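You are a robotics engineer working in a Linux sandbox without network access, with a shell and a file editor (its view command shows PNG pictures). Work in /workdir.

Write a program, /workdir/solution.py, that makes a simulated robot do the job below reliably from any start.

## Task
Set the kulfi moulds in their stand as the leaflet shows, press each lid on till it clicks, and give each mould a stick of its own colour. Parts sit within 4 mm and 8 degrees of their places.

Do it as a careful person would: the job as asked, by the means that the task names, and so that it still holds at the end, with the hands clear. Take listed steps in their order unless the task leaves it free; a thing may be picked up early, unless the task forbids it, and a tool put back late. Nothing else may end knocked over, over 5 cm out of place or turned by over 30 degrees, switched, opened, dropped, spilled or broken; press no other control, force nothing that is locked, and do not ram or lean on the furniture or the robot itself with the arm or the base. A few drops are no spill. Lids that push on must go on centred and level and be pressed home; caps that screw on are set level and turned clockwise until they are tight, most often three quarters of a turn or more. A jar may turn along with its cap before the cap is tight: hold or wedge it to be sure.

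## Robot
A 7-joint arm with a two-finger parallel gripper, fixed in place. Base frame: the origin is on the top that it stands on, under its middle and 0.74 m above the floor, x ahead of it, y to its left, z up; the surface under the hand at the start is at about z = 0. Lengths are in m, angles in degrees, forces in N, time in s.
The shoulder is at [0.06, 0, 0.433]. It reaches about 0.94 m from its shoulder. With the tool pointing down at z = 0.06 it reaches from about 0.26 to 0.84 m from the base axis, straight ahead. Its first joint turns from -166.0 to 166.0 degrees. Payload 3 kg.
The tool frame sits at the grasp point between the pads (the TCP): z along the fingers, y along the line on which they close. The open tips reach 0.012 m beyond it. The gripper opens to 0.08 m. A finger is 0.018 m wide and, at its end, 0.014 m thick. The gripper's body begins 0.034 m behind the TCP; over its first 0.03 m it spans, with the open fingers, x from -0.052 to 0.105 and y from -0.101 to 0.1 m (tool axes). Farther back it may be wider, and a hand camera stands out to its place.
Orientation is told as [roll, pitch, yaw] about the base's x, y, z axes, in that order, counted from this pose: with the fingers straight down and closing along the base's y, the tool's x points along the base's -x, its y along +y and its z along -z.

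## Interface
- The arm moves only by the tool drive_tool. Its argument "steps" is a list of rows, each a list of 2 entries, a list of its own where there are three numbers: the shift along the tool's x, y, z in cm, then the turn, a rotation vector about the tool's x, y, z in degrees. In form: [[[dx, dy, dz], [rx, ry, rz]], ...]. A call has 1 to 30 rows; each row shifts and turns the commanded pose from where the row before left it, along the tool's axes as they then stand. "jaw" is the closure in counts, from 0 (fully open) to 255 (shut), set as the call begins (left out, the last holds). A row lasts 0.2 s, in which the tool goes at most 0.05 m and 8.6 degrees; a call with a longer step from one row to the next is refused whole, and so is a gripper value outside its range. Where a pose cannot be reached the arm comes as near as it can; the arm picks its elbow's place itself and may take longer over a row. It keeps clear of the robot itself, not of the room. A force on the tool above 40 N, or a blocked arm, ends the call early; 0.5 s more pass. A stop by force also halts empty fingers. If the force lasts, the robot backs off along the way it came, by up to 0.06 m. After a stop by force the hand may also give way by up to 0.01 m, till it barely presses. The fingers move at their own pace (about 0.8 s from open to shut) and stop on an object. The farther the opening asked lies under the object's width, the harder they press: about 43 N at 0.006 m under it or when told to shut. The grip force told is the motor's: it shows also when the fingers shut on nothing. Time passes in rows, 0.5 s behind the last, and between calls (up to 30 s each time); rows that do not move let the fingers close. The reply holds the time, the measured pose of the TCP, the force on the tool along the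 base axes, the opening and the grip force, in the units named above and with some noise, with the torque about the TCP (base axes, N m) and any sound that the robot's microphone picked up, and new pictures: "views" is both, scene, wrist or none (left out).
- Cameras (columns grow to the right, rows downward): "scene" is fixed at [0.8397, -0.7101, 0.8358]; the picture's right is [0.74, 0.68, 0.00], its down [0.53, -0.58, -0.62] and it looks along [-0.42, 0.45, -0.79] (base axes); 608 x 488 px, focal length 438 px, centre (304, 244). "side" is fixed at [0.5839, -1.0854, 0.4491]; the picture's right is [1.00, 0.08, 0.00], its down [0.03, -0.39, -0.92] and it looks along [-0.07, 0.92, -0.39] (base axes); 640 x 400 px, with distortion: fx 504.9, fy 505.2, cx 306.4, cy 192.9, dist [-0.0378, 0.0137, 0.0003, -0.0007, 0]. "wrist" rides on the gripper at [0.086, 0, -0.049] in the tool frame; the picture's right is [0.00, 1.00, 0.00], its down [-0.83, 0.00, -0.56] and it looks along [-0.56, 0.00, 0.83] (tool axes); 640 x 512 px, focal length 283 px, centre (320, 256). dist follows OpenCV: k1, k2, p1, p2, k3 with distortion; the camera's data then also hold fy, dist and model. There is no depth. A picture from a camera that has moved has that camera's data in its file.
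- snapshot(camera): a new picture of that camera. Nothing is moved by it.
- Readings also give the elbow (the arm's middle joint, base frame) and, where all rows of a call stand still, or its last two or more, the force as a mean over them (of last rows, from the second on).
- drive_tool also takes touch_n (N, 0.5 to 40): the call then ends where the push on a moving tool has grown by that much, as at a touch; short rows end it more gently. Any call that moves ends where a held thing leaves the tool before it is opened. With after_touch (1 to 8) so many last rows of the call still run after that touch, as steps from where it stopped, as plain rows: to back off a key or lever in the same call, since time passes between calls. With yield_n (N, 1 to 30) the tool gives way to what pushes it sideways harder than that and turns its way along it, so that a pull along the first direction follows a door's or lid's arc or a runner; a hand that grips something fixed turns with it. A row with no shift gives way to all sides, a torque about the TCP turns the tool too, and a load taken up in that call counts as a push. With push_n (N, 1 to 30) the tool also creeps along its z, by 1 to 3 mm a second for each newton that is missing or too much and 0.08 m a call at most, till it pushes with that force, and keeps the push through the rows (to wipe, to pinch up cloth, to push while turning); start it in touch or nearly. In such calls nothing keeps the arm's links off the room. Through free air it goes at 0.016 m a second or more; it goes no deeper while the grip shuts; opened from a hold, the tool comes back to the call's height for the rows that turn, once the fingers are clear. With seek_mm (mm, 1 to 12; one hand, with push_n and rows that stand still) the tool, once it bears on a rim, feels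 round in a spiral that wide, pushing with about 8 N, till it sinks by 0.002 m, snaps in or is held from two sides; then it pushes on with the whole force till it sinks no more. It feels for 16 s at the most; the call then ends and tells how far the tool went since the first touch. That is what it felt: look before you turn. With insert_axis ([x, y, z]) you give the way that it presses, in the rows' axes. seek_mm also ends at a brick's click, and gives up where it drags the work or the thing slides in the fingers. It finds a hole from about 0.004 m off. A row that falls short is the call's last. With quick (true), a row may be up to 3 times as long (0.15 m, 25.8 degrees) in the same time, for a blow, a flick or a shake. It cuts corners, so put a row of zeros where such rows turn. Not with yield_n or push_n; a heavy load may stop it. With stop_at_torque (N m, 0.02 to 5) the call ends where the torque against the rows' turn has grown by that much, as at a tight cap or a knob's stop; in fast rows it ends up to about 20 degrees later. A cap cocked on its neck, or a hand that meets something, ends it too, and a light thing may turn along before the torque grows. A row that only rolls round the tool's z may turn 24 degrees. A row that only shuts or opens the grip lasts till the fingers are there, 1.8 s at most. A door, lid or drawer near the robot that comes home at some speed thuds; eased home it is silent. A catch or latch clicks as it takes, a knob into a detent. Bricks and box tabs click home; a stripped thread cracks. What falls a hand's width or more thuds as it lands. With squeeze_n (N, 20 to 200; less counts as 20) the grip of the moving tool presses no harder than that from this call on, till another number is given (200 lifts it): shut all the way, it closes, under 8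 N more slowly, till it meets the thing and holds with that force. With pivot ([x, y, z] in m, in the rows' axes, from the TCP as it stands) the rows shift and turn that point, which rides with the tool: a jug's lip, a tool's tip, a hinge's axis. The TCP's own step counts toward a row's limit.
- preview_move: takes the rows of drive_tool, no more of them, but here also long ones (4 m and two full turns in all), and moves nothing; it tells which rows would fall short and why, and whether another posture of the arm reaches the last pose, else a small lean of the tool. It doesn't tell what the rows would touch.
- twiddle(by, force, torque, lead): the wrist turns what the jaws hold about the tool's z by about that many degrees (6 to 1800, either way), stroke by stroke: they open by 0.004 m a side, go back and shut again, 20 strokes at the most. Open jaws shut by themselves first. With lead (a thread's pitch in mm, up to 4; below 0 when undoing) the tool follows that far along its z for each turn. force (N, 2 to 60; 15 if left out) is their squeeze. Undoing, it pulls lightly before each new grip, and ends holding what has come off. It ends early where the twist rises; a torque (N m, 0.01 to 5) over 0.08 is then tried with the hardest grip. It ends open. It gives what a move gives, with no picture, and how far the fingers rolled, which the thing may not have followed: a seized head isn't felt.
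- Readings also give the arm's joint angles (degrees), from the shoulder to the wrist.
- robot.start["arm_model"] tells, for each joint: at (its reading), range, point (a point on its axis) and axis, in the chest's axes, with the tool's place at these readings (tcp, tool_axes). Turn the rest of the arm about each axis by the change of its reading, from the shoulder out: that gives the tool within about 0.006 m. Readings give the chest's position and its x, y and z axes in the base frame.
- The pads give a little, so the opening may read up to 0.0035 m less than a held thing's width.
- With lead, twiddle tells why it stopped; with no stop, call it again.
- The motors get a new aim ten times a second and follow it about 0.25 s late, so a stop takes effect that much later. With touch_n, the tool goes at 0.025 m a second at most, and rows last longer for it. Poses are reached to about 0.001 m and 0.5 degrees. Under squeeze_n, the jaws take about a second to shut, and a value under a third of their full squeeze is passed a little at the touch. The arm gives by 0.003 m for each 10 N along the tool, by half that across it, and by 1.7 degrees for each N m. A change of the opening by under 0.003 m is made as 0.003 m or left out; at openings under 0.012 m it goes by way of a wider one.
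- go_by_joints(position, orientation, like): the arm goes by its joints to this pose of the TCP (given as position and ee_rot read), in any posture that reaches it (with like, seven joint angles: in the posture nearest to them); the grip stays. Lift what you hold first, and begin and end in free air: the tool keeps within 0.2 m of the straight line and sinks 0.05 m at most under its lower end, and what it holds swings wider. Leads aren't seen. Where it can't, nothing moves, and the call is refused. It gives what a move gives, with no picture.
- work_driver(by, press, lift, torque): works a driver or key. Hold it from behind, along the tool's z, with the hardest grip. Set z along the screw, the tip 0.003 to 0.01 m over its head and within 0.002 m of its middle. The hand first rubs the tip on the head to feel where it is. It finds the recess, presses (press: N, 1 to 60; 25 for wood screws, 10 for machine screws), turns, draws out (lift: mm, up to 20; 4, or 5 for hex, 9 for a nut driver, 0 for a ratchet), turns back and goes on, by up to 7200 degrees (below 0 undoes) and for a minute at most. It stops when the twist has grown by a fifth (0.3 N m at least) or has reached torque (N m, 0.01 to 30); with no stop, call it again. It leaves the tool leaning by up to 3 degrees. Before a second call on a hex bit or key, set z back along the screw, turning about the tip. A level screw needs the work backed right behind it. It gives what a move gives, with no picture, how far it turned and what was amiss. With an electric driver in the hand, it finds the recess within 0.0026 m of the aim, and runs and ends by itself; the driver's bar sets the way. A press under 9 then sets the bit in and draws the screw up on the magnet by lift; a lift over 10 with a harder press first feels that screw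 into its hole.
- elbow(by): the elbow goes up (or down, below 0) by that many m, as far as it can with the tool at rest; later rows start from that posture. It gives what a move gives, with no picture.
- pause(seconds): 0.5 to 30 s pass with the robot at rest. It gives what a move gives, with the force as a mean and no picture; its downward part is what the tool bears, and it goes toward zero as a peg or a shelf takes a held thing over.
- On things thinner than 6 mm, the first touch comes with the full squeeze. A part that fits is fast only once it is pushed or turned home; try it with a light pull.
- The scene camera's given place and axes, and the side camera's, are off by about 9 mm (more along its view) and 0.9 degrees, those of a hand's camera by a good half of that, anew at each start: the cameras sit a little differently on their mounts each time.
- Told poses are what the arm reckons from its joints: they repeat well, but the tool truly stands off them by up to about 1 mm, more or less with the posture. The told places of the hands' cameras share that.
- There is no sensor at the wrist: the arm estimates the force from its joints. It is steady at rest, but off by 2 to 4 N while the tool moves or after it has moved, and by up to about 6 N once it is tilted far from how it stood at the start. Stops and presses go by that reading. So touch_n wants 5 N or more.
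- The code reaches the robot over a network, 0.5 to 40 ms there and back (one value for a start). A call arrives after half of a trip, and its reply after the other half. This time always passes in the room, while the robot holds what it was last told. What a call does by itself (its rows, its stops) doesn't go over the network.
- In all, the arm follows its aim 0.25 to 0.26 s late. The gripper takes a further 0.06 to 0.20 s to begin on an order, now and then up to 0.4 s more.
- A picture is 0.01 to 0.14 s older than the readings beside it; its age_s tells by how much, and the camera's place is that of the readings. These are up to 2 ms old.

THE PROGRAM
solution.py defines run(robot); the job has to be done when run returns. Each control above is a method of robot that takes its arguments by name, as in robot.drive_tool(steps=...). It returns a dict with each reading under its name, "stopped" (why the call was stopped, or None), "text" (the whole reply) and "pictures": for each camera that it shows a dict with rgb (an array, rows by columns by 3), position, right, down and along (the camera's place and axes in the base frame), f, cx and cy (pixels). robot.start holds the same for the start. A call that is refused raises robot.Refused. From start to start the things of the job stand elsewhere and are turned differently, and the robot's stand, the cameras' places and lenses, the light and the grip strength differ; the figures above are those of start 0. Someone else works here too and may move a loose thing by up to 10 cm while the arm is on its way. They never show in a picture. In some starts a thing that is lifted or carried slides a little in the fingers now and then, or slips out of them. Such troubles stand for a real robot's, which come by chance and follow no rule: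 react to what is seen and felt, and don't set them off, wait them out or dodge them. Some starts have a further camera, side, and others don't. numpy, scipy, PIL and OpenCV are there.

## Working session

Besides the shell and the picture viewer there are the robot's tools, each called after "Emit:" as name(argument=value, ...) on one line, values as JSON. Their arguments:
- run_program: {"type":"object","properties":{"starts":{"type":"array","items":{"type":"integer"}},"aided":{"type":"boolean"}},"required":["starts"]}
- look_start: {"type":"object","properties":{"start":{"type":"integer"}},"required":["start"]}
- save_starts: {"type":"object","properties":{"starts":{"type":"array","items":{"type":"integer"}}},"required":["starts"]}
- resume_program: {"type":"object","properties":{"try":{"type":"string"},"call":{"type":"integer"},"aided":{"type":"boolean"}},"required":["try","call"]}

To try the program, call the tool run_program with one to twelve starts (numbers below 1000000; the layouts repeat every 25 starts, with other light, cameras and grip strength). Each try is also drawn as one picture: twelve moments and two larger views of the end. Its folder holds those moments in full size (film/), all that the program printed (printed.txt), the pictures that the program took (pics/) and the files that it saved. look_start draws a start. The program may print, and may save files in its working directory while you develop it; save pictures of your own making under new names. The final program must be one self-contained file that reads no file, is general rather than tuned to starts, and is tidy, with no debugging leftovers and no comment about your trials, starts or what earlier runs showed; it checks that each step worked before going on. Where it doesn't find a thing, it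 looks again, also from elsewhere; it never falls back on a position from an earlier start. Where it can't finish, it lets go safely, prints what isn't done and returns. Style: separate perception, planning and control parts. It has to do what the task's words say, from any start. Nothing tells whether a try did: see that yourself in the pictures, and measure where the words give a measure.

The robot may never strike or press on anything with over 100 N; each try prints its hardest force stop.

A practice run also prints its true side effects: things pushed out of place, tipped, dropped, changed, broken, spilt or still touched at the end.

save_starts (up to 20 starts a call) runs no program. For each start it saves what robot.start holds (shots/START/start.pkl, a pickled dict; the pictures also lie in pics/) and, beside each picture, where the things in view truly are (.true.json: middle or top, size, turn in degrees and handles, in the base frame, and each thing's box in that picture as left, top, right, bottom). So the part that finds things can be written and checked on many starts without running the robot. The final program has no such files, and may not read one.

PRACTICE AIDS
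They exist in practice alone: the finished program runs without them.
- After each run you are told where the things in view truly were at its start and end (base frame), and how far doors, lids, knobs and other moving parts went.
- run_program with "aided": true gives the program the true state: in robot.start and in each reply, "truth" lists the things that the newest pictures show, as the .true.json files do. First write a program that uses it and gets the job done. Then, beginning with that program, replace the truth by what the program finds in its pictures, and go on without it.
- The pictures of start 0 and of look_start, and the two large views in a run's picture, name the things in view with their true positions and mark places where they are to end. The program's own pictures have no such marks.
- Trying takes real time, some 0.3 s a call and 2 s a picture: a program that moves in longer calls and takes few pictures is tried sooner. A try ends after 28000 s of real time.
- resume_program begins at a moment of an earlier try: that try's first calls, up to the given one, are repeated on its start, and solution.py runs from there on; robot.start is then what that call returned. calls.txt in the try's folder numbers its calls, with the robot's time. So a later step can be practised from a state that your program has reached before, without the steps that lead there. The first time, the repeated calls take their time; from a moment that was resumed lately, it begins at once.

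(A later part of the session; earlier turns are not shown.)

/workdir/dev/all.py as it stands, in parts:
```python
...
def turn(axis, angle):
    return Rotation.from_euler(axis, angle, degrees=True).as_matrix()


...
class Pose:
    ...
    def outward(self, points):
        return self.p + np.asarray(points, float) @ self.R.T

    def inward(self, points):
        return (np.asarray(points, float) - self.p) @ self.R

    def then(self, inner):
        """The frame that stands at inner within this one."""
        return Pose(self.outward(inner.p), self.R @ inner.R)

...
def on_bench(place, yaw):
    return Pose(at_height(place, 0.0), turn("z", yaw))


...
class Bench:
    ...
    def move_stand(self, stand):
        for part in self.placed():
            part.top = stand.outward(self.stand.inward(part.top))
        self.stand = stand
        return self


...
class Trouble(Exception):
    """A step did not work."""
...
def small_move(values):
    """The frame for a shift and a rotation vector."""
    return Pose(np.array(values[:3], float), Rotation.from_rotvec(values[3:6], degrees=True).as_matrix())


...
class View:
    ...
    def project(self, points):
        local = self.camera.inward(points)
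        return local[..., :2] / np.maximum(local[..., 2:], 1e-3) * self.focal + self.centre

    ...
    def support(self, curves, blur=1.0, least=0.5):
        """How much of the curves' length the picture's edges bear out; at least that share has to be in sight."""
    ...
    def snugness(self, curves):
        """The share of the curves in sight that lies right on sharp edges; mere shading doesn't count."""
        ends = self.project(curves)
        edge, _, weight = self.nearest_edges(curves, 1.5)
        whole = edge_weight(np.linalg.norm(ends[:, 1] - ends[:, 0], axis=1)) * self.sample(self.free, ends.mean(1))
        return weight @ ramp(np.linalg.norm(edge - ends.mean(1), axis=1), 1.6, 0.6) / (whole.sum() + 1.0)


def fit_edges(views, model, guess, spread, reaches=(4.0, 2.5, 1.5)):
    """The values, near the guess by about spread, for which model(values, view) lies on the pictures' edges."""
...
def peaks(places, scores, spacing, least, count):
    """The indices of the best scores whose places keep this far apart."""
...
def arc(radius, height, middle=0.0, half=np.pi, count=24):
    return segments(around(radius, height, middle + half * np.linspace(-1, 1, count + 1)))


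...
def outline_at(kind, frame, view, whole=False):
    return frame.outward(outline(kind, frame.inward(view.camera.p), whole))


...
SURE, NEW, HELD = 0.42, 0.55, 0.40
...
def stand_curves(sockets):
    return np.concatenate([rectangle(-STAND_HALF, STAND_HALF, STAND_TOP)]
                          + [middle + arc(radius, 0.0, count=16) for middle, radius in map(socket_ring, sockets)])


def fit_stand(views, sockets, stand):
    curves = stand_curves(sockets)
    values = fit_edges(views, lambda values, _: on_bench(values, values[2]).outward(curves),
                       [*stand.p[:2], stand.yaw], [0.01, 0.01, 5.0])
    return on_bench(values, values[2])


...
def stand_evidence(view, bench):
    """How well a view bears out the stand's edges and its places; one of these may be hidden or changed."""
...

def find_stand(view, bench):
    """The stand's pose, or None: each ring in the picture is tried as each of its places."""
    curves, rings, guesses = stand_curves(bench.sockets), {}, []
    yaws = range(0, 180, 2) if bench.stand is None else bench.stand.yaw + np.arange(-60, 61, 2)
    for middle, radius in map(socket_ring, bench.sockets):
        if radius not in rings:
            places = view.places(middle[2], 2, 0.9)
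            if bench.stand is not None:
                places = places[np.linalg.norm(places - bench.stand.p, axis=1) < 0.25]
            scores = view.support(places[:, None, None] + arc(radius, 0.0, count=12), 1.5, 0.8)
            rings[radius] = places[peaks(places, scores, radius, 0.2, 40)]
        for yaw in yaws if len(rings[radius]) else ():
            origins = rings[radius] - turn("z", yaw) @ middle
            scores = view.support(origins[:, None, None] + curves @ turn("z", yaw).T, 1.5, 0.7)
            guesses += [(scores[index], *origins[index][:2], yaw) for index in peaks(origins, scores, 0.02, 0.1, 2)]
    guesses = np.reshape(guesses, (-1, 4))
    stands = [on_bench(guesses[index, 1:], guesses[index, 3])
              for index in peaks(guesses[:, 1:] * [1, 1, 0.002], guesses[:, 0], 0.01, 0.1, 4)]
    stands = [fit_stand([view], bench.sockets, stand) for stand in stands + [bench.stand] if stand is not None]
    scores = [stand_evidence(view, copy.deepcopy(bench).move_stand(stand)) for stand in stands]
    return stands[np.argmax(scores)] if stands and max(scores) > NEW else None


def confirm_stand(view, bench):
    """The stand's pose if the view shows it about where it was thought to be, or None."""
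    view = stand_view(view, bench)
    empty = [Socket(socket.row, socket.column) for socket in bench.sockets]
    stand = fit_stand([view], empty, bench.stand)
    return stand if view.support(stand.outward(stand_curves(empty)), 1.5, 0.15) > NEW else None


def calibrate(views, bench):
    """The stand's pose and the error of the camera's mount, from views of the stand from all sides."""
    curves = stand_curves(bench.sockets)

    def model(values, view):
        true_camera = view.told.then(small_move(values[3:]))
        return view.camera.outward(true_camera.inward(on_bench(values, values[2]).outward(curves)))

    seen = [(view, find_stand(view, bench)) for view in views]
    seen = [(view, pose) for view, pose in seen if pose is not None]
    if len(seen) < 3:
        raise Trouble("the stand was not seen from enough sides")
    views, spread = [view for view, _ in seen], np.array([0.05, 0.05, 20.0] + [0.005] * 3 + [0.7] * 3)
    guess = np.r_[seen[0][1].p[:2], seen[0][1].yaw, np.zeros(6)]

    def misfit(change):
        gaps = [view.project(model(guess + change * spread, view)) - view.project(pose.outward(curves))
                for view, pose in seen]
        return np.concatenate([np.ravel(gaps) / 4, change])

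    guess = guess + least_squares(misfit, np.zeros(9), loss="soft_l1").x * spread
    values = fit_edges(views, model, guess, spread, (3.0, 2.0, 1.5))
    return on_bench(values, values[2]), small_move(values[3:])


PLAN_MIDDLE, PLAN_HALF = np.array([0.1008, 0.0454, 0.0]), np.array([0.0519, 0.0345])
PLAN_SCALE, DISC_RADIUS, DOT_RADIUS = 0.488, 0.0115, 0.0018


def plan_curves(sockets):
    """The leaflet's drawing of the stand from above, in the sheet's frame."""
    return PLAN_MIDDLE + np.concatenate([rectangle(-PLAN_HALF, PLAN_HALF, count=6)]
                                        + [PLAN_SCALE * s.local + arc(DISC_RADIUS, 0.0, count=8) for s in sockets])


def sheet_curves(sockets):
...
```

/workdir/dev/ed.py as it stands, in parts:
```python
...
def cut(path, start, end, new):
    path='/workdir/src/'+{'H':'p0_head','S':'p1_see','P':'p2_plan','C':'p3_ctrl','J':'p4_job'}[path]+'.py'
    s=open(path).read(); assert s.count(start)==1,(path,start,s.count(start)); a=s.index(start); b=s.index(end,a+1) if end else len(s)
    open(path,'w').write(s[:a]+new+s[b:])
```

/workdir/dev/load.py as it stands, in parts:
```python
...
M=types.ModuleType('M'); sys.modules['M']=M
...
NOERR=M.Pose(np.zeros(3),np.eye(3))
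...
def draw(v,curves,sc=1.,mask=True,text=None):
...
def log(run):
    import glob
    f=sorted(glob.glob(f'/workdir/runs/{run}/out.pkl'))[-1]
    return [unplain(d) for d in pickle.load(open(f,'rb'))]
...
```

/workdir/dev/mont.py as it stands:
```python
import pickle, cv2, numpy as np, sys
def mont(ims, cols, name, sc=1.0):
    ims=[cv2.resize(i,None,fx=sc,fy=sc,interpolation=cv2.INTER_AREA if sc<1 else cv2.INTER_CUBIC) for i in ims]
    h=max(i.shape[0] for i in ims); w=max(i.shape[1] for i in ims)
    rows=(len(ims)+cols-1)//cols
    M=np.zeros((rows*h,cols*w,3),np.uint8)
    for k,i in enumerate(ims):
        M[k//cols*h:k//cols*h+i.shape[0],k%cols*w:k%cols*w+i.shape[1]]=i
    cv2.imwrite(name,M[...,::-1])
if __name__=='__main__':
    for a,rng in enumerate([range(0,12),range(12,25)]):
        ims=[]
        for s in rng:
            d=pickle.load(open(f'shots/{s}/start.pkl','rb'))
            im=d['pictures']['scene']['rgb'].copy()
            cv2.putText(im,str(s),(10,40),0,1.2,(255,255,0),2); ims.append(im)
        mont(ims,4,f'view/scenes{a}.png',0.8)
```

```bash
cd /workdir && cat src/p4_job.py; cat dev/t16.py dev/load.py dev/ed.py dev/rec.py dev/build.sh
```

```text
# ======================================================================================
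# The job
# ======================================================================================

SQUEEZE, GUARD, TOUCH, LID_PRESS, STICK_PRESS = 30, 8, 6, 28, 15
GRIP_WIDTH = {"mould": (0.036, 0.045), "lid": (0.041, 0.052), "stick": (0.007, 0.015)}
ABOVE = {"mould": 0.052, "lid": 0.036, "stick": 0.072}
TRIES_IN_A_ROW, TRIES_IN_ALL = 6, 30


class Job:
    def __init__(self, robot):
        self.arm = Arm(robot)
        self.bench = Bench(sockets=[Socket(row, column) for row in (0, 1) for column in range(3)])
        self.mount_error = upright(np.zeros(3))
        self.hold = None
        self.grasp = None
        self.goal = None

    # ---- looking round ----

    def look(self):
        return View(self.arm.picture(), self.mount_error)

    def past_hold(self, view):
        """The view less what the held part hides."""
        return view.less([view.tool.then(self.hold.frame).outward(part_points(self.hold.part.kind))])

    def look_at(self, target, distance, wish):
        """A view of a target, or None if the hand can't get to see it; a held part stays upright."""
        arm = self.arm
        for heading, pose in plan_views(self.bench, target, distance, wish, self.hold):
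            if self.hold is None:
                arm.fly_to(pose)
                return self.look()
            arm.rise(TRANSIT)
            way = carry_way(arm.aim, arm.heading, pose, heading)
            if arm.can_drive(way):
                arm.move(way)
                return self.past_hold(self.look())
        return None

    def search_stand(self):
        for pose in OVERVIEWS:
            self.arm.fly_to(pose)
            stand = find_stand(self.look(), self.bench)
            if stand is not None:
                return self.bench.move_stand(stand).stand
        raise Trouble("the stand was not found")

    def calibrate_camera(self):
        """Look at the stand from all sides to learn how the camera sits on the hand; return those views."""
        stand = self.search_stand()
        outward = azimuth(stand.p - SHOULDER)
        offsets = sorted(np.clip((stand.yaw + 90 * k - outward + 135) % 360 - 135, -110, 200) for k in range(4))
        readings = []
        for offset in offsets:
            lengthwise = abs(wrap(2 * (outward + offset - stand.yaw))) < 90
            pose = Pose(at_height(stand.p, 0.22 if lengthwise else 0.30), tool_axes(outward + offset))
            if posture(pose) is not None:
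                self.arm.fly_to(pose)
                readings.append(self.arm.picture())
        views = [View(reading, self.mount_error) for reading in readings]
        self.bench.stand, self.mount_error = calibrate(views, self.bench)
        return [View(reading, self.mount_error) for reading in readings]

    def study_leaflet(self, views):
        """Find the leaflet, which tells the stand's back from its front, and read its plan."""
        bench = self.bench
        for side in (bench.stand, on_bench(bench.stand.p, bench.stand.yaw + 180)):
            view = max(views, key=lambda view: view.camera.R[:, 2] @ side.R[:, 1])
            bench.leaflet = find_leaflet(view, bench.sockets, side)
            if bench.leaflet is not None:
                bench.stand = side
                break
        else:
            raise Trouble("the leaflet was not found")
        plan = sheet_frame(bench.leaflet).outward(PLAN_MIDDLE + [0.0, 0.0, 0.02])
        for distance, heading in ((0.19, 90), (0.22, 115), (0.22, 65)):
            view = self.look_at(plan, distance, bench.leaflet.yaw + heading)
            colours = view and read_leaflet(view, bench.sockets, bench.leaflet)
            if colours:
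                for socket, colour in zip(bench.sockets, colours):
                    socket.colour = colour
                return
        raise Trouble("the leaflet could not be read")

    def lacking(self):
        """Whether fewer loose parts are known than the job still needs."""
        parts = self.bench.loose + ([self.hold.part] if self.hold else [])
        for kind in HEIGHT:
            for socket in self.bench.sockets:
                like = [part for part in parts if part.kind == kind and suits(part, socket)]
                waiting = [other for other in self.bench.sockets
                           if kind not in other.parts and (kind == "lid" or other.colour == socket.colour)]
                if len(like) < len(waiting):
                    return True
        return False

    def survey_parts(self):
        """Look to both sides of the stand, and farther round it while parts are missing."""
        bench = self.bench
        sides = [(-0.25, 0.0, 90), (0.25, 0.0, 90)]
        farther = [(0.0, 0.05, 90), (-0.25, 0.0, 0), (0.25, 0.0, 180), (-0.15, -0.15, 90), (0.15, -0.15, 90),
                   (-0.40, 0.0, 180), (0.40, 0.0, 0), (-0.2, 0.1, 45), (0.2, 0.1, 135)]
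        for count, (x, y, heading) in enumerate(sides + farther):
            if count >= len(sides) and not self.lacking():
                break
            view = self.look_at(bench.stand.outward([x, y, 0.04]), 0.34, bench.stand.yaw + heading)
            if view is not None:
                take_stock(bench, view)
                trays = find_trays(bench)
                bench.trays = trays + [old for old in bench.trays if all(apart(old.p, new.p) > 0.2 for new in trays)]

    def survey(self):
        self.arm.rise(0.40)
        self.arm.set_jaws(FULL_OPENING)
        self.study_leaflet(self.calibrate_camera())
        self.survey_parts()

    def inspect_stand(self):
        """Find the stand anew, and make the record of what is in it agree with the views."""
        bench, views = self.bench, []
        distance, wish = (0.25, bench.stand.yaw + 90) if self.hold is None else (0.42, self.arm.heading)
        for heading in (wish, wish + 90, wish - 90):
            view = self.look_at(at_height(bench.stand.p, 0.08), distance, heading)
            stand = view and find_stand(view, bench)
            if stand:
                bench.move_stand(stand)
                views.append(view)
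                if not any(self.doubts(socket, views) for socket in bench.sockets):
                    return
        if not views and self.hold is None:
            self.search_stand()
        if len(views) < 2:
            raise Trouble("the stand was not seen well")
        for socket in bench.sockets:
            for part in self.doubts(socket, views):
                if part in socket.parts.values():
                    del socket.parts[part.kind]
                    socket.clicked &= "lid" in socket.parts
                else:
                    socket.parts[part.kind] = part
                    bench.loose = [other for other in bench.loose if apart(other.top, part.top) > 0.01]

    def doubts(self, socket, views):
        """The next part if all views show it in this place already, else its last part if none shows that."""
        due = [kind for kind in HEIGHT if kind not in socket.parts]
        if due:
            part = Part(due[0], "white" if due[0] == "lid" else socket.colour, seat_of(self.bench, socket, due[0]))
            if all(locate([view], self.bench, part, 0.001, NEW) is not None for view in views):
                return [part]
        last = socket.uppermost
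        return [last] if last and all(locate([view], self.bench, last) is None for view in views) else []

    # ---- taking a part ----

    def choose_move(self):
        """The next part, its place and a grasp for it; the hand is then at that grasp's entry."""
        kind, waiting = next_sockets(self.bench)
        parts = [part for part in self.bench.loose if part.kind == kind]
        for part in sorted(parts, key=lambda part: len(part.attempts) // 2 + abs(apart(part.top, SHOULDER) - 0.52)):
            for socket in (socket for socket in waiting if suits(part, socket)):
                for grasp in plan_moves(self.bench, part, socket):
                    part.attempts.append(grasp)
                    self.arm.fly_to(grasp.entry)
                    if self.arm.can_drive([grasp.hover, grasp.grip, grasp.hover, grasp.entry]):
                        return part, socket, grasp
        raise Trouble(f"no {kind} for the {waiting[0]} was found in reach")

    def follow(self, part, grasp, views):
        """The grasp for the part as the views now show it."""
        bench = self.bench
        take_stock(bench, views[-1])
        if len(views) > 1 and part in bench.loose and share_in_sight(views[-1], bench, part) < 0.4:
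            return grasp
        top = locate(views, bench, part, 0.002 if len(views) > 1 else 0.0002) if part in bench.loose else None
        if top is None:
            bench.loose = [other for other in bench.loose if other is not part]
            raise Trouble(f"the {part} is no longer where it was")
        part.top = top
        grasp = grasp.shifted(grip_pose(part, grasp.heading, grasp.lean).p - grasp.grip.p)
        if room_to_grip(part, obstacles(bench, [part]), grasp.grip, grasp.hover) < -0.001:
            raise Trouble(f"the way to the {part} is no longer free")
        return grasp

    def pick(self, part, grasp):
        arm = self.arm
        arm.set_jaws(OPENING[part.kind])
        views = [self.look()]
        grasp = self.follow(part, grasp, views)
        entry = grasp.entry
        try:
            arm.move([entry, grasp.hover], touch_n=GUARD)
            views.append(self.look())
            grasp = self.follow(part, grasp, views)
            arm.move([grasp.hover], touch_n=GUARD)
            if arm.descend(grasp.grip, TOUCH, 0.007) > 0.0035:
                raise Trouble(f"the fingers did not get down to the {part}")
            if arm.reading["stopped"]:
                arm.move([arm.aim.raised(0.0005)])
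            arm.set_jaws(0.0, squeeze_n=SQUEEZE)
            if not self.grips(part):
                arm.set_jaws(OPENING[part.kind])
                raise Trouble(f"the fingers missed the {part}")
            self.bench.loose.remove(part)
            self.hold, self.grasp = Hold(part, grasp.lean, arm.pose.inward(part.top) * [1, 0, 1]), grasp
        finally:
            if arm.aim.p[2] < grasp.hover.p[2]:
                arm.move([Pose(at_height(arm.aim.p, grasp.hover.p[2]), arm.aim.R)], step=0.012)
            arm.move([entry])

    def grips(self, part):
        low, high = GRIP_WIDTH[part.kind]
        return low < self.arm.width < high

    # ---- setting a part in its place ----

    def carry_over(self, socket):
        """Bring the held part over its place; return the heading with which it is to go down."""
        arm, hold = self.arm, self.hold
        top = seat_of(self.bench, socket, hold.part.kind)
        arm.rise(CRUISE[hold.part.kind])
        for heading in plan_placings(self.bench, hold, top, arm.aim, arm.heading, socket.parts.values()):
            way = carry_way(arm.aim, arm.heading, lookout(hold, top, heading), heading)
            if arm.can_drive(way + [hold.tool_pose(top, heading)]):
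                arm.move(way)
                return heading
        raise Trouble(f"no way was found for the {hold.part}")

    def take_aim(self, socket, heading, views):
        """The tool's pose for the held part to be home, by a new look at the part and at its place."""
        bench, kind, view = self.bench, self.hold.part.kind, self.look()
        hold = find_held(view, self.hold) if self.grips(self.hold.part) else None
        if hold is None:
            raise Trouble(f"the {self.hold.part} is not seen in the fingers")
        self.hold = hold
        views.append(self.past_hold(view))
        below = socket.uppermost
        if below is None or len(views) > 1 and share_in_sight(views[-1], bench, below) < 0.35:
            stand = confirm_stand(views[-1], bench)
            if stand is None or below is not None and apart(stand.p, bench.stand.p) > 0.003:
                raise Trouble("the stand is no longer where it was")
            if below is None:
                bench.move_stand(stand)
        else:
            top = locate(views, bench, below)
            if top is None:
                raise Trouble(f"the {below} in the {socket} is not seen")
            below.top = top
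        return hold.tool_pose(seat_of(bench, socket, kind), heading)

    def lower(self, seat):
        """Go down till the touch; tell how far above the seat that is."""
        return self.arm.descend(seat.raised(-0.003), TOUCH, 0.011) - 0.003

    def press(self, seat, force, rows, **options):
        self.arm.press(force, rows, **options)
        return self.arm.pose.p[2] - seat.p[2]

    def seat_mould(self, seat):
        if self.lower(seat) > 0.003 and self.press(seat, 10, 4, seek_mm=4) > 0.003:
            raise Trouble("a mould did not go down in its place")

    def seat_lid(self, seat):
        """Set the lid on and press it; tell whether it clicked."""
        clicks = self.arm.clicks
        if self.lower(seat) > 0.0055 and self.press(seat, 10, 4, seek_mm=4) > 0.0055:
            raise Trouble("a lid did not go over its mould's rim")
        if self.arm.clicks == clicks:
            self.press(seat, LID_PRESS, 8)
        return self.arm.clicks > clicks

    def seat_stick(self, seat):
        self.arm.descend(seat.raised(0.052), TOUCH, 0.014)
        if self.arm.reading["stopped"] and self.press(seat, 8, 5) > 0.052:
            raise Trouble("a stick missed its lid's hole")
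        short = self.lower(seat)
        if short > 0.002:
            short = self.press(seat, STICK_PRESS, 16)
        if short > 0.003:
            raise Trouble("a stick did not go home")

    def place(self, socket):
        arm, part, views = self.arm, self.hold.part, []
        heading = self.carry_over(socket)
        seat = self.take_aim(socket, heading, views)
        arm.move([Pose(at_height(seat.p, arm.aim.p[2]), seat.R), seat.raised(ABOVE[part.kind])], touch_n=GUARD)
        seat = self.take_aim(socket, heading, views)
        arm.move([seat.raised(ABOVE[part.kind])])
        if part.kind == "mould":
            self.seat_mould(seat)
        elif part.kind == "lid":
            socket.clicked = self.seat_lid(seat)
        else:
            self.seat_stick(seat)
        if not self.grips(part):
            raise Trouble(f"the {part} left the fingers")
        part.top = seat_of(self.bench, socket, part.kind)
        socket.parts[part.kind] = part
        self.let_go()
        top = locate([self.look()], self.bench, part)
        if top is None:
            raise Trouble(f"the {part} is not seen in the {socket}")
        part.top = top

    def let_go(self):
        self.arm.set_jaws(OPENING[self.hold.part.kind])
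        self.hold = None
        self.arm.move([self.arm.aim.raised(0.05)], step=0.017)

    def put_back(self):
        """Set the held part down where it was taken."""
        arm, part, grasp = self.arm, self.hold.part, self.grasp
        seat = self.hold.tool_pose(part.top, grasp.heading)
        entry, hover = Pose(grasp.entry.p, seat.R), seat.raised(LIFT[part.kind])
        arm.rise(CRUISE[part.kind])
        arm.move(carry_way(arm.aim, arm.heading, entry, grasp.heading))
        arm.move([hover], touch_n=GUARD)
        self.lower(seat)
        arm.set_jaws(OPENING[part.kind])
        self.hold = None
        self.bench.loose.append(part)
        arm.move([hover, entry], step=[0.012, 0.035])

    def press_home(self, socket):
        """Press a lid that lies on its mould with the shut fingers, till it clicks."""
        arm, lid, clicks = self.arm, socket.parts["lid"], self.arm.clicks
        pose = plan_thumb(self.bench, socket)
        if pose is None:
            raise Trouble(f"the lid in the {socket} is out of reach")
        arm.fly_to(pose.raised(0.06))
        top = locate([self.look()], self.bench, lid, 0.002)
        if top is None:
            raise Trouble(f"the lid in the {socket} is not seen")
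        pose = pose.shifted(at_height(top - lid.top, 0.0))
        arm.set_jaws(0.0)
        arm.move([pose.raised(0.06)])
        self.lower(pose)
        self.press(pose, LID_PRESS + 2, 10)
        arm.move([pose.raised(0.06)], step=0.015)
        arm.set_jaws(OPENING["lid"])
        socket.clicked = arm.clicks > clicks
        if not socket.clicked:
            raise Trouble(f"the lid in the {socket} did not click")

    # ---- the whole ----

    def undone(self):
        missing = [f"no {kind} in the {socket}" for kind in HEIGHT for socket in self.bench.sockets
                   if kind not in socket.parts]
        return missing + [f"the lid in the {socket} has not clicked" for socket in self.unpressed()]

    def unpressed(self):
        return [socket for socket in self.bench.sockets if "lid" in socket.parts and not socket.clicked]

    def reorient(self):
        """After a step that went wrong: see anew how things stand."""
        if self.hold is not None and not self.grips(self.hold.part):
            self.hold = None
        self.arm.rise(CRUISE["stick"])
        if self.hold is None:
            self.arm.set_jaws(FULL_OPENING)
        self.inspect_stand()
        if self.hold is None and self.lacking():
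            self.survey_parts()

    def step(self):
        """Do the next thing that is due."""
        if self.hold is None and self.unpressed():
            return self.press_home(self.unpressed()[0])
        if self.hold is None:
            part, self.goal, grasp = self.choose_move()
            self.pick(part, grasp)
        self.place(self.goal)

    def work(self):
        in_a_row, in_all, unsure = 0, 0, False
        while in_a_row < TRIES_IN_A_ROW and in_all < TRIES_IN_ALL:
            try:
                if unsure or not self.undone():
                    self.reorient()
                if not self.undone():
                    return
                self.step()
                in_a_row, unsure = 0, False
            except (Trouble, self.arm.robot.Refused) as trouble:
                print(f"Looking again: {trouble}")
                in_a_row, in_all, unsure = in_a_row + 1, in_all + 1, True

    def finish(self):
        """End with an empty hand, clear of everything."""
        if self.hold is not None and self.grips(self.hold.part):
            self.put_back()
        self.arm.rise(TRANSIT)


def run(robot):
    job = Job(robot)
    for stage in ((job.survey, job.work), (job.finish,)):
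        try:
            for action in stage:
                action()
        except (Trouble, robot.Refused) as trouble:
            print(f"Stopped: {trouble}")
    print("Not done: " + "; ".join(job.undone()) if job.undone() else "Done.")
from load import *
from sh import overlay
import copy
L=log('014_start20'); ims=[]
for d in L[:-1]:
    if d.get('pictures'):
        b=copy.deepcopy(d['state'][0]); v=view(d); M.NEW=0; s=M.find_stand(v,b)
        ims.append(draw(v,[s.outward(M.stand_curves(b.sockets))],1,True,'%d %.2f'%(d['n'],M.stand_evidence(v,b.move_stand(s)))))
mont(ims,3,'/workdir/view/a.png',.7)
import sys,types,pickle,time,numpy as np,cv2
sys.path.insert(0,'/workdir/dev')
from mont import mont
M=types.ModuleType('M'); sys.modules['M']=M
import os
exec(compile(''.join(open('/workdir/src/'+f).read() for f in sorted(os.listdir('/workdir/src')) if f.endswith('.py')),'/workdir/dev/all.py','exec'),M.__dict__)
open('/workdir/dev/all.py','w').write(''.join(open('/workdir/src/'+f).read() for f in sorted(os.listdir('/workdir/src')) if f.endswith('.py')))
np.set_printoptions(precision=4,suppress=True,linewidth=170)
NOERR=M.Pose(np.zeros(3),np.eye(3))
def sockets(): return [M.Socket(r,c,None) for r in (0,1) for c in range(3)]
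def draw(v,curves,sc=1.,mask=True,text=None):
    im=v.image.copy()
    if mask: im=im*(0.6+0.4*v.free[...,None])
    im=cv2.resize(np.clip(im,0,255).astype(np.uint8),None,fx=sc,fy=sc,interpolation=cv2.INTER_CUBIC)
    for c in curves:
        for s in v.project(c):
            if abs(s).max()<3000:
                p=np.round(((s+.5)*sc-.5)*16).astype(int); m=p.mean(0).astype(int)
                cv2.circle(im,tuple(map(int,m)),14,(255,0,0),-1,cv2.LINE_AA,4)
    im=np.ascontiguousarray(im[::-1,::-1])
    if text: cv2.putText(im,text,(5,22),0,.7,(255,255,0),2)
    return im
def unplain(o):
    if isinstance(o,dict):
        d={k:unplain(v) for k,v in o.items() if k!='_'}
        return getattr(M,o['_'])(**d) if '_' in o else d
    if isinstance(o,list): return [unplain(v) for v in o]
    return o
def log(run):
    import glob
    f=sorted(glob.glob(f'/workdir/runs/{run}/out.pkl'))[-1]
    return [unplain(d) for d in pickle.load(open(f,'rb'))]
def view(d,err=None):
    r=dict(d); r['pictures']={c:dict(p,rgb=cv2.imdecode(p['rgb'],1)) for c,p in d['pictures'].items()}
    return M.View(r,err or d['state'][2])
def sub(path, old, new):
    path='/workdir/src/'+{'H':'p0_head','S':'p1_see','P':'p2_plan','C':'p3_ctrl','J':'p4_job'}[path]+'.py'
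    s=open(path).read(); assert s.count(old)==1,(path,old,s.count(old)); open(path,'w').write(s.replace(old,new))
def cut(path, start, end, new):
    path='/workdir/src/'+{'H':'p0_head','S':'p1_see','P':'p2_plan','C':'p3_ctrl','J':'p4_job'}[path]+'.py'
    s=open(path).read(); assert s.count(start)==1,(path,start,s.count(start)); a=s.index(start); b=s.index(end,a+1) if end else len(s)
    open(path,'w').write(s[:a]+new+s[b:])


# ---------------- dev only ----------------
import pickle, time, traceback
_run = run
LOG = []
class Proxy:
    def __init__(s, r): s._r = r; s.start = r.start; s.Refused = r.Refused; s.n = 0
    def __getattr__(s, name):
        f = getattr(s._r, name)
        def call(**k):
            s.n += 1
            r = f(**k); d = dict(r); d['call'] = name; d['n'] = s.n; d['args'] = k
            d['where'] = [fr.name for fr in traceback.extract_stack()[:-1] if fr.name not in ('run', 'call', 'traced')][-5:]
            if d.get('pictures'): d['pictures'] = {c: dict(p, rgb=cv2.imencode('.png', p['rgb'])[1]) for c, p in d['pictures'].items()}
            if JOB: d['state'] = copy.deepcopy((JOB[0].bench, JOB[0].hold, JOB[0].mount_error))
            LOG.append(d)
            return r
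        return call
JOB = []
_init = Job.__init__
def init(s, robot): _init(s, robot); JOB.append(s)
Job.__init__ = init
def plain(o):
    import dataclasses
    if dataclasses.is_dataclass(o): return {'_': type(o).__name__, **{k: plain(v) for k, v in vars(o).items()}}
    if isinstance(o, dict): return {k: plain(v) for k, v in o.items()}
    if isinstance(o, (list, tuple)): return [plain(v) for v in o]
    return o
def run(robot):
    t = time.process_time()
    try: _run(Proxy(robot))
    except Exception: print(traceback.format_exc()[-700:])
    finally:
        LOG.append({'call': 'end', 'state': (JOB[0].bench, JOB[0].hold, JOB[0].mount_error)})
        pickle.dump(plain(LOG), open('out.pkl', 'wb')); print('cpu %.0f' % (time.process_time() - t))
#!/bin/bash
cd /workdir; cat src/p*.py > solution.py
if [ "$1" != final ]; then cat dev/rec.py >> solution.py; fi
python -m pyflakes solution.py 2>/dev/null; python -c "import ast;ast.parse(open('/workdir/solution.py').read())"
```

```bash
cd /workdir/dev && cat > e1.py <<'EOF'
from ed import *
cut('S','def find_stand(view, bench):','def confirm_stand','''def guess_stands(view, bench):
    """Likely poses of the stand: each ring in the picture is tried as each of its places."""
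    curves, rings, guesses = stand_curves(bench.sockets), {}, []
    yaws = range(0, 180, 2) if bench.stand is None else bench.stand.yaw + np.arange(-60, 61, 2)
    for middle, radius in map(socket_ring, bench.sockets):
        if radius not in rings:
            places = view.places(middle[2], 2, 0.9)
            if bench.stand is not None:
                places = places[np.linalg.norm(places - bench.stand.p, axis=1) < 0.25]
            scores = view.support(places[:, None, None] + arc(radius, 0.0, count=12), 1.5, 0.8)
            rings[radius] = places[peaks(places, scores, radius, 0.2, 40)]
        for yaw in yaws if len(rings[radius]) else ():
            origins = rings[radius] - turn("z", yaw) @ middle
            scores = view.support(origins[:, None, None] + curves @ turn("z", yaw).T, 1.5, 0.7)
            guesses += [(scores[index], *origins[index][:2], yaw) for index in peaks(origins, scores, 0.02, 0.1, 2)]
    guesses = np.reshape(guesses, (-1, 4))
    stands = [on_bench(guesses[index, 1:], guesses[index, 3])
              for index in peaks(guesses[:, 1:] * [1, 1, 0.002], guesses[:, 0], 0.01, 0.1, 5)]
    return stands if bench.stand is None else stands + [bench.stand]


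def find_stand(view, bench):
    """The stand's pose, or None."""
    stands = [fit_stand([view], bench.sockets, stand) for stand in guess_stands(view, bench)]
    scores = [stand_evidence(view, copy.deepcopy(bench).move_stand(stand)) for stand in stands]
    return stands[np.argmax(scores)] if stands and max(scores) > NEW else None


''')
cut('S','def calibrate(views, bench):','PLAN_MIDDLE, PLAN_HALF','''def calibrate(views, bench):
    """The stand's pose and the error of the camera's mount, from views of the empty stand from all sides."""
    curves, spread = stand_curves(bench.sockets), np.array([0.05, 0.05, 20.0] + [0.005] * 3 + [0.7] * 3)

    def model(values, view):
        true_camera = view.told.then(small_move(values[3:]))
        return view.camera.outward(true_camera.inward(on_bench(values, values[2]).outward(curves)))

    def fitting(values, view):
        return view.support(model(values, view), 1.5, 0.7)

    def unshifted(stand):
        return np.r_[stand.p[:2], stand.yaw, np.zeros(6)]

    seen = []
    for view in views:
        fits = [fit_edges([view], model, unshifted(stand), spread, (8.0, 5.0, 3.0, 1.5))
                for stand in guess_stands(view, bench)]
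        best = max(fits, key=lambda values: fitting(values, view))
        if fitting(best, view) > NEW:
            seen.append((view, view.project(model(best, view))))
    guess = unshifted(bench.stand)

    def misfit(change):
        gaps = [view.project(model(guess + change * spread, view)) - pixels for view, pixels in seen]
        return np.concatenate([np.ravel(gaps) / 2, change])

    guess = guess + least_squares(misfit, np.zeros(9), loss="soft_l1").x * spread
    values = fit_edges(views, model, guess, spread, (3.0, 2.0, 1.5))
    if len(views) < 3 or min(fitting(values, view) for view in views) < NEW:
        raise Trouble("the views of the stand do not agree")
    return on_bench(values, values[2]), small_move(values[3:])


''')
EOF
python e1.py && cat > t17.py <<'EOF'
from load import *
import glob,copy
for r in sorted(glob.glob('/workdir/runs/01[1-9]_*')):
    run=os.path.basename(r)
    try: L=log(run)
    except Exception as e: continue
    ds=[d for d in L[:-1] if d.get('pictures') and 'calibrate_camera' in d['where'] and 'search_stand' not in d['where']]
    b=copy.deepcopy(ds[0]['state'][0]); vs=[view(d,NOERR) for d in ds]; t=time.time()
    try: s,e=M.calibrate(vs,b)
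    except M.Trouble as x: print(run,x); continue
    old=L[-1]['state'][2]
    vs=[view(d,e) for d in ds]
    print(run,len(vs),(e.p*1e3).round(1),M.Rotation.from_matrix(e.R).as_rotvec(degrees=True).round(2),'d',((e.p-old.p)*1e3).round(2),[round(float(v.support(s.outward(M.stand_curves(b.sockets)),1.5,.7)),2) for v in vs],'%.0fs'%(time.time()-t))
EOF
python t17.py
```

```text
Traceback (most recent call last):
  File "/workdir/dev/t17.py", line 9, in <module>
    try: s,e=M.calibrate(vs,b)
             ~~~~~~~~~~~^^^^^^
  File "/workdir/dev/all.py", line 750, in calibrate
    guess = unshifted(bench.stand)
  File "/workdir/dev/all.py", line 741, in unshifted
    return np.r_[stand.p[:2], stand.yaw, np.zeros(6)]
                 ^^^^^^^
AttributeError: 'NoneType' object has no attribute 'p'
```

```bash
cd /workdir/dev && cat sh.py ev.py tr.py; cat ../runs/014_start19/printed.txt; cat ../runs/013_start17/printed.txt; python ev.py 013_start17 8 1
```

```text
from load import *
def overlay(d,b=None):
    v=view(d); bb,h,_=d['state']; bb=b or bb
    C=[M.outline_at(p.kind,M.upright(p.top),v) for p in bb.parts() if np.linalg.norm(p.top-v.camera.p)<.5]
    if h: C.append(M.outline_at(h.part.kind,v.tool.then(h.frame),v,True))
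    return draw(v,C,1,mask=False,text=str(d['n'])+' '+d['where'][-3][:9])
if __name__=='__main__':
    L=log(sys.argv[1]); a,b=int(sys.argv[2]),int(sys.argv[3])
    ims=[overlay(d) for d in L[:-1] if a<=d['n']<=b and d.get('pictures')][:int(sys.argv[4]) if len(sys.argv)>4 else 6]
    mont(ims,3 if len(ims)<=6 else 4,'/workdir/view/a.png',.85 if len(ims)<=6 else .7)
from load import *
from tr import line
import re
L=log(sys.argv[1]); k=int(sys.argv[2]) if len(sys.argv)>2 else 4; mx=int(sys.argv[3]) if len(sys.argv)>3 else 3
idx=[i for i,d in enumerate(L[:-1]) if 'reorient' in d['where'] and not any(w in L[i-1]['where'] for w in('reorient','inspect_stand','survey_parts'))]
idx=[i for i in idx if i and L[i-1]['where'][-4:-1]!=['x']][:mx]
for i in idx:
    for d in L[max(0,i-k):i]: print(re.sub(r"the force on the tool changed.*got|'mean force.*?\]'|<module>/|'stops so far.*?N'|; the commanded pose is now the measured one","",line(d))[:230])
    print('--')
from load import *
SK=('time_s','position','ee_rot','force','ft_torque','width','grasp_force','joint angles','elbow','chest position','chest axes','joints allow a turn about the tool\'s z of')
def line(d):
    a={k:v for k,v in d['args'].items() if k not in('steps','insert_axis','position','orientation','like')}
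    extra=[l[:150] for l in d['text'].split('\n') if l.split(':')[0] not in SK and 'picture' not in l and 'wrist' not in l] if d['call']!='preview_move' else d.get('would fall short','')
    h=d.get('state',[0,None])[1]
    return f"{d['n']} {'/'.join(w for w in d['where'] if w not in('work','step','drive','move','picture','<genexpr>'))} {len(d['args'].get('steps',[]))} {a or ''} {d.get('position','')} {d.get('ee_rot','')} F{d.get('force','')} w{d.get('width','')} {extra or ''}"+(f" H{np.round(h.top*1000,1)}/{h.lean:.1f}" if h else '')
if __name__=='__main__':
    L=log(sys.argv[1]); a,b=int(sys.argv[2]),int(sys.argv[3])
    for d in L[:-1]:
        if a<=d['n']<=b: print(line(d))
Looking again: a mould did not go down in its place
Looking again: a mould did not go down in its place
Looking again: a mould did not go down in its place
Looking again: a mould did not go down in its place
Looking again: the green stick is no longer where it was
Done.
cpu 95
Looking again: the fingers missed the pink mould
Looking again: the fingers missed the pink mould
Looking again: a move fell short: stopped in row 6: the held thing left the tool; the commanded pose is now the measured one
Done.
cpu 88
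134 pick 5 {'touch_n': 8} [0.2839, -0.0432, 0.1061] [-0.2, -12.1, 139.4] F[-1.0, -1.7, 2.1] w0.0559 
135 pick/look 1 {'views': 'wrist'} [0.2838, -0.0434, 0.106] [-0.2, -12.2, 139.3] F[-1.0, -1.7, 2.1] w0.0559 []
136 pick 1 {'touch_n': 8} [0.2838, -0.0434, 0.106] [-0.2, -12.2, 139.3] F[-1.0, -1.6, 2.2] w0.0559 
137 pick/descend 8 {'touch_n': 8} [0.2847, -0.0437, 0.0987] [0.5, -12.2, 139.2] F[-1.3, -0.4, 1.0] w0.0559 ['out of reach, approached as far as the arm can: row 3 (row 3: joint 3, 7 at its end (1 is at the shoulder); short by 0.00
138 pick/set_jaws 1 {'jaw': 255, 'squeeze_n': 30} [0.2847, -0.0436, 0.0985] [0.5, -12.2, 139.2] F[-1.3, -0.4, 0.9] w0.0 []
139 pick/set_jaws 1 {'jaw': 77} [0.2846, -0.0437, 0.0992] [0.5, -12.2, 139.2] F[-0.1, -0.4, 0.4] w0.0555 []
140 pick 1  [0.2851, -0.0439, 0.1063] [0.5, -12.2, 139.2] F[-1.6, -1.2, 0.2] w0.0555 
141 pick 4  [0.3246, -0.0503, 0.2046] [0.4, -12.5, 139.1] F[-0.5, -0.8, -0.9] w0.0555 
--
```

```bash
cd /workdir/dev && sed -i "s/ and 'search_stand' not in d\['where'\]\]/ and 'search_stand' not in d['where'] and d['state'][0].stand is not None]/" t17.py && python t17.py
```

```text
Traceback (most recent call last):
  File "/workdir/dev/t17.py", line 8, in <module>
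    b=copy.deepcopy(ds[0]['state'][0]); vs=[view(d,NOERR) for d in ds]; t=time.time()
                    ~~^^^
IndexError: list index out of range
```

```bash
cd /workdir/dev && python ev.py 013_start17 7 3 | tail -9; python ev.py 014_start19 14 1
```

```text
--
272 pick 1 {'touch_n': 8} [0.6708, 0.4322, 0.0533] [0.1, -0.2, 55.2] F[-1.4, -0.2, -0.3] w0.061 
273 pick/descend 8 {'touch_n': 8} [0.6709, 0.4321, 0.0281] [0.1, -0.2, 55.2] F[0.3, 1.2, 2.4] w0.061 
274 pick/set_jaws 1 {'jaw': 255, 'squeeze_n': 30} [0.6709, 0.4321, 0.0281] [0.1, -0.2, 55.2] F[0.1, 1.3, 2.5] w0.0479 []
275 pick 3  [0.671, 0.4321, 0.053] [0.1, -0.2, 55.2] F[0.3, -2.0, -0.1] w0.0479  H[-0.1 -0.   7.6]/0.0
276 pick 4  [0.6707, 0.4323, 0.16] [0.1, -0.1, 55.2] F[-1.5, -2.0, 0.4] w0.0479  H[-0.1 -0.   7.6]/0.0
277 place/carry_over/can_drive 2    F w  H[-0.1 -0.   7.6]/0.0
278 place/carry_over 13  [0.5562, 0.2883, 0.1604] [0.1, -0.2, 68.6] F[-1.0, -0.4, 0.4] w0.0163 ['heard: thud', 'stopped in row 6: the held thing left the tool'] H[-0.1 -0.   7.6]/0.0
--
131 pick/look 1 {'views': 'wrist'} [0.1743, 0.1842, 0.1065] [0.1, -12.0, 168.2] F[0.3, -0.3, -0.4] w0.0555 []
132 pick 1 {'touch_n': 8} [0.1743, 0.1842, 0.1065] [0.1, -12.0, 168.2] F[0.2, -0.4, -0.4] w0.0555 
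133 pick/descend 9 {'touch_n': 6} [0.1745, 0.1843, 0.0819] [0.1, -12.0, 168.2] F[0.0, 0.4, -0.8] w0.0555 
134 pick/set_jaws 1 {'jaw': 255, 'squeeze_n': 30} [0.1745, 0.1844, 0.0819] [0.0, -12.0, 168.3] F[-0.5, 0.2, 0.9] w0.0407 []
135 pick 3  [0.1745, 0.1839, 0.1068] [0.1, -12.0, 168.2] F[-1.0, 0.1, -1.2] w0.0407  H[-1.   0.  -1.5]/12.0
136 pick 4  [0.2154, 0.2518, 0.205] [0.1, -12.0, 168.2] F[-0.4, -0.7, 0.2] w0.0407  H[-1.   0.  -1.5]/12.0
137 place/carry_over/can_drive 2    F w  H[-1.   0.  -1.5]/12.0
138 place/carry_over 8  [0.4521, 0.1434, 0.2045] [0.1, -11.9, -149.9] F[0.2, 1.7, -2.2] w0.0407  H[-1.   0.  -1.5]/12.0
139 place/take_aim/look 1 {'views': 'wrist'} [0.4519, 0.1439, 0.2046] [0.0, -11.9, -149.9] F[0.2, 1.7, -2.2] w0.0407 [] H[-1.   0.  -1.5]/12.0
140 place 4 {'touch_n': 8} [0.4494, 0.1419, 0.1292] [-0.1, -10.8, -149.9] F[0.9, -0.8, -2.1] w0.0407  H[ 0.8  0.4 -4.9]/10.8
141 place/take_aim/look 1 {'views': 'wrist'} [0.4493, 0.1419, 0.1293] [-0.1, -10.8, -149.9] F[1.1, -0.7, -1.9] w0.0407 [] H[ 0.8  0.4 -4.9]/10.8
142 place 1  [0.4492, 0.1414, 0.1291] [0.1, -10.3, -149.9] F[0.7, -0.1, -1.5] w0.0407  H[ 1.6  0.4 -5.8]/10.3
143 place/seat_mould/lower/descend 17 {'touch_n': 6} [0.4495, 0.1417, 0.082] [0.0, -10.3, -149.9] F[2.0, 0.0, 0.1] w0.0407 ["stopped in row 14: "] H[ 1.6  0.4 -5.8]/10.3
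144 place/seat_mould/press/press 4 {'push_n': 10, 'seek_mm': 4} [0.4479, 0.1409, 0.0809] [0.1, -10.2, -147.1] F[-1.2, 1.4, 6.9] w0.0403 [, 'the tool went since the first touch: [-0.0022, -0.0014, -0.0009]'] H[ 1.6  0.4 -5.8]/10.3
--
```

```bash
cd /workdir/dev && sed -i "s/^    b=copy.deepcopy(ds\[0\]/    if not ds: continue\n    b=copy.deepcopy(ds[0]/" t17.py && python t17.py; cat > t18.py <<'EOF'
from load import *
L=log('014_start19'); ims=[]
for n in (139,141):
    d=L[n-1]; v=view(d); h0=L[138]['state'][1]; h1=L[n]['state'][1]
    for h in (h0,h1):
        c=M.outline_at('mould',v.tool.then(h.frame),v,True)
        im=draw(v,[c],2.5,True)
        im=im[0:620,400:1200].copy(); cv2.putText(im,'%d %.2f'%(n,v.snugness(c)),(5,22),0,.7,(255,255,0),2); ims.append(im)
mont(ims,2,'/workdir/view/a.png',.8)
EOF
python t18.py
```

```text
013_start13 4 [2.7 3.1 1. ] [-0.28 -0.41  0.23] d [0.24 0.07 0.01] [0.92, 0.92, 0.95, 0.95] 4s
013_start14 4 [-2.7  1.6  2.1] [-0.31  0.2   0.01] d [-0.12 -0.02 -0.02] [0.93, 0.92, 0.95, 0.95] 4s
013_start17 4 [0.8 4.3 1.1] [ 0.01 -0.69  0.13] d [ 0.33 -0.05 -0.03] [0.97, 0.95, 0.97, 0.94] 3s
013_start19 4 [-2.4 -5.1 -1.8] [0.43 0.11 0.03] d [ 0.09 -0.03 -0.  ] [0.92, 0.93, 0.95, 0.95] 4s
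014_start14 4 [-2.6  2.   2.1] [-0.23  0.1   0.31] d [ 0.06 -0.    0.01] [0.92, 0.93, 0.95, 0.94] 4s
014_start15 4 [-3.9 -3.9 -7.6] [-0.09 -0.54  0.43] d [ 0.39  0.04 -0.01] [0.96, 0.95, 0.96, 0.96] 4s
014_start16 4 [-5.9  2.5  2.9] [-0.13 -0.07  0.28] d [ 0.14 -0.07 -0.01] [0.92, 0.92, 0.96, 0.96] 4s
014_start19 4 [-2.  -5.7 -1.7] [0.32 0.01 0.07] d [ 0.09 -0.09 -0.03] [0.93, 0.92, 0.95, 0.95] 4s
014_start20 4 [ 2.1 -3.3 14.6] [ 0.15 -0.2  -0.33] d [ 2.08 -3.33 14.6 ] [0.95, 0.92, 0.96, 0.97] 4s
014_start4 4 [-4.8 -0.7 -1.9] [0.04 0.71 0.58] d [ 0.15 -0.02  0.03] [0.89, 0.91, 0.95, 0.96] 4s
```

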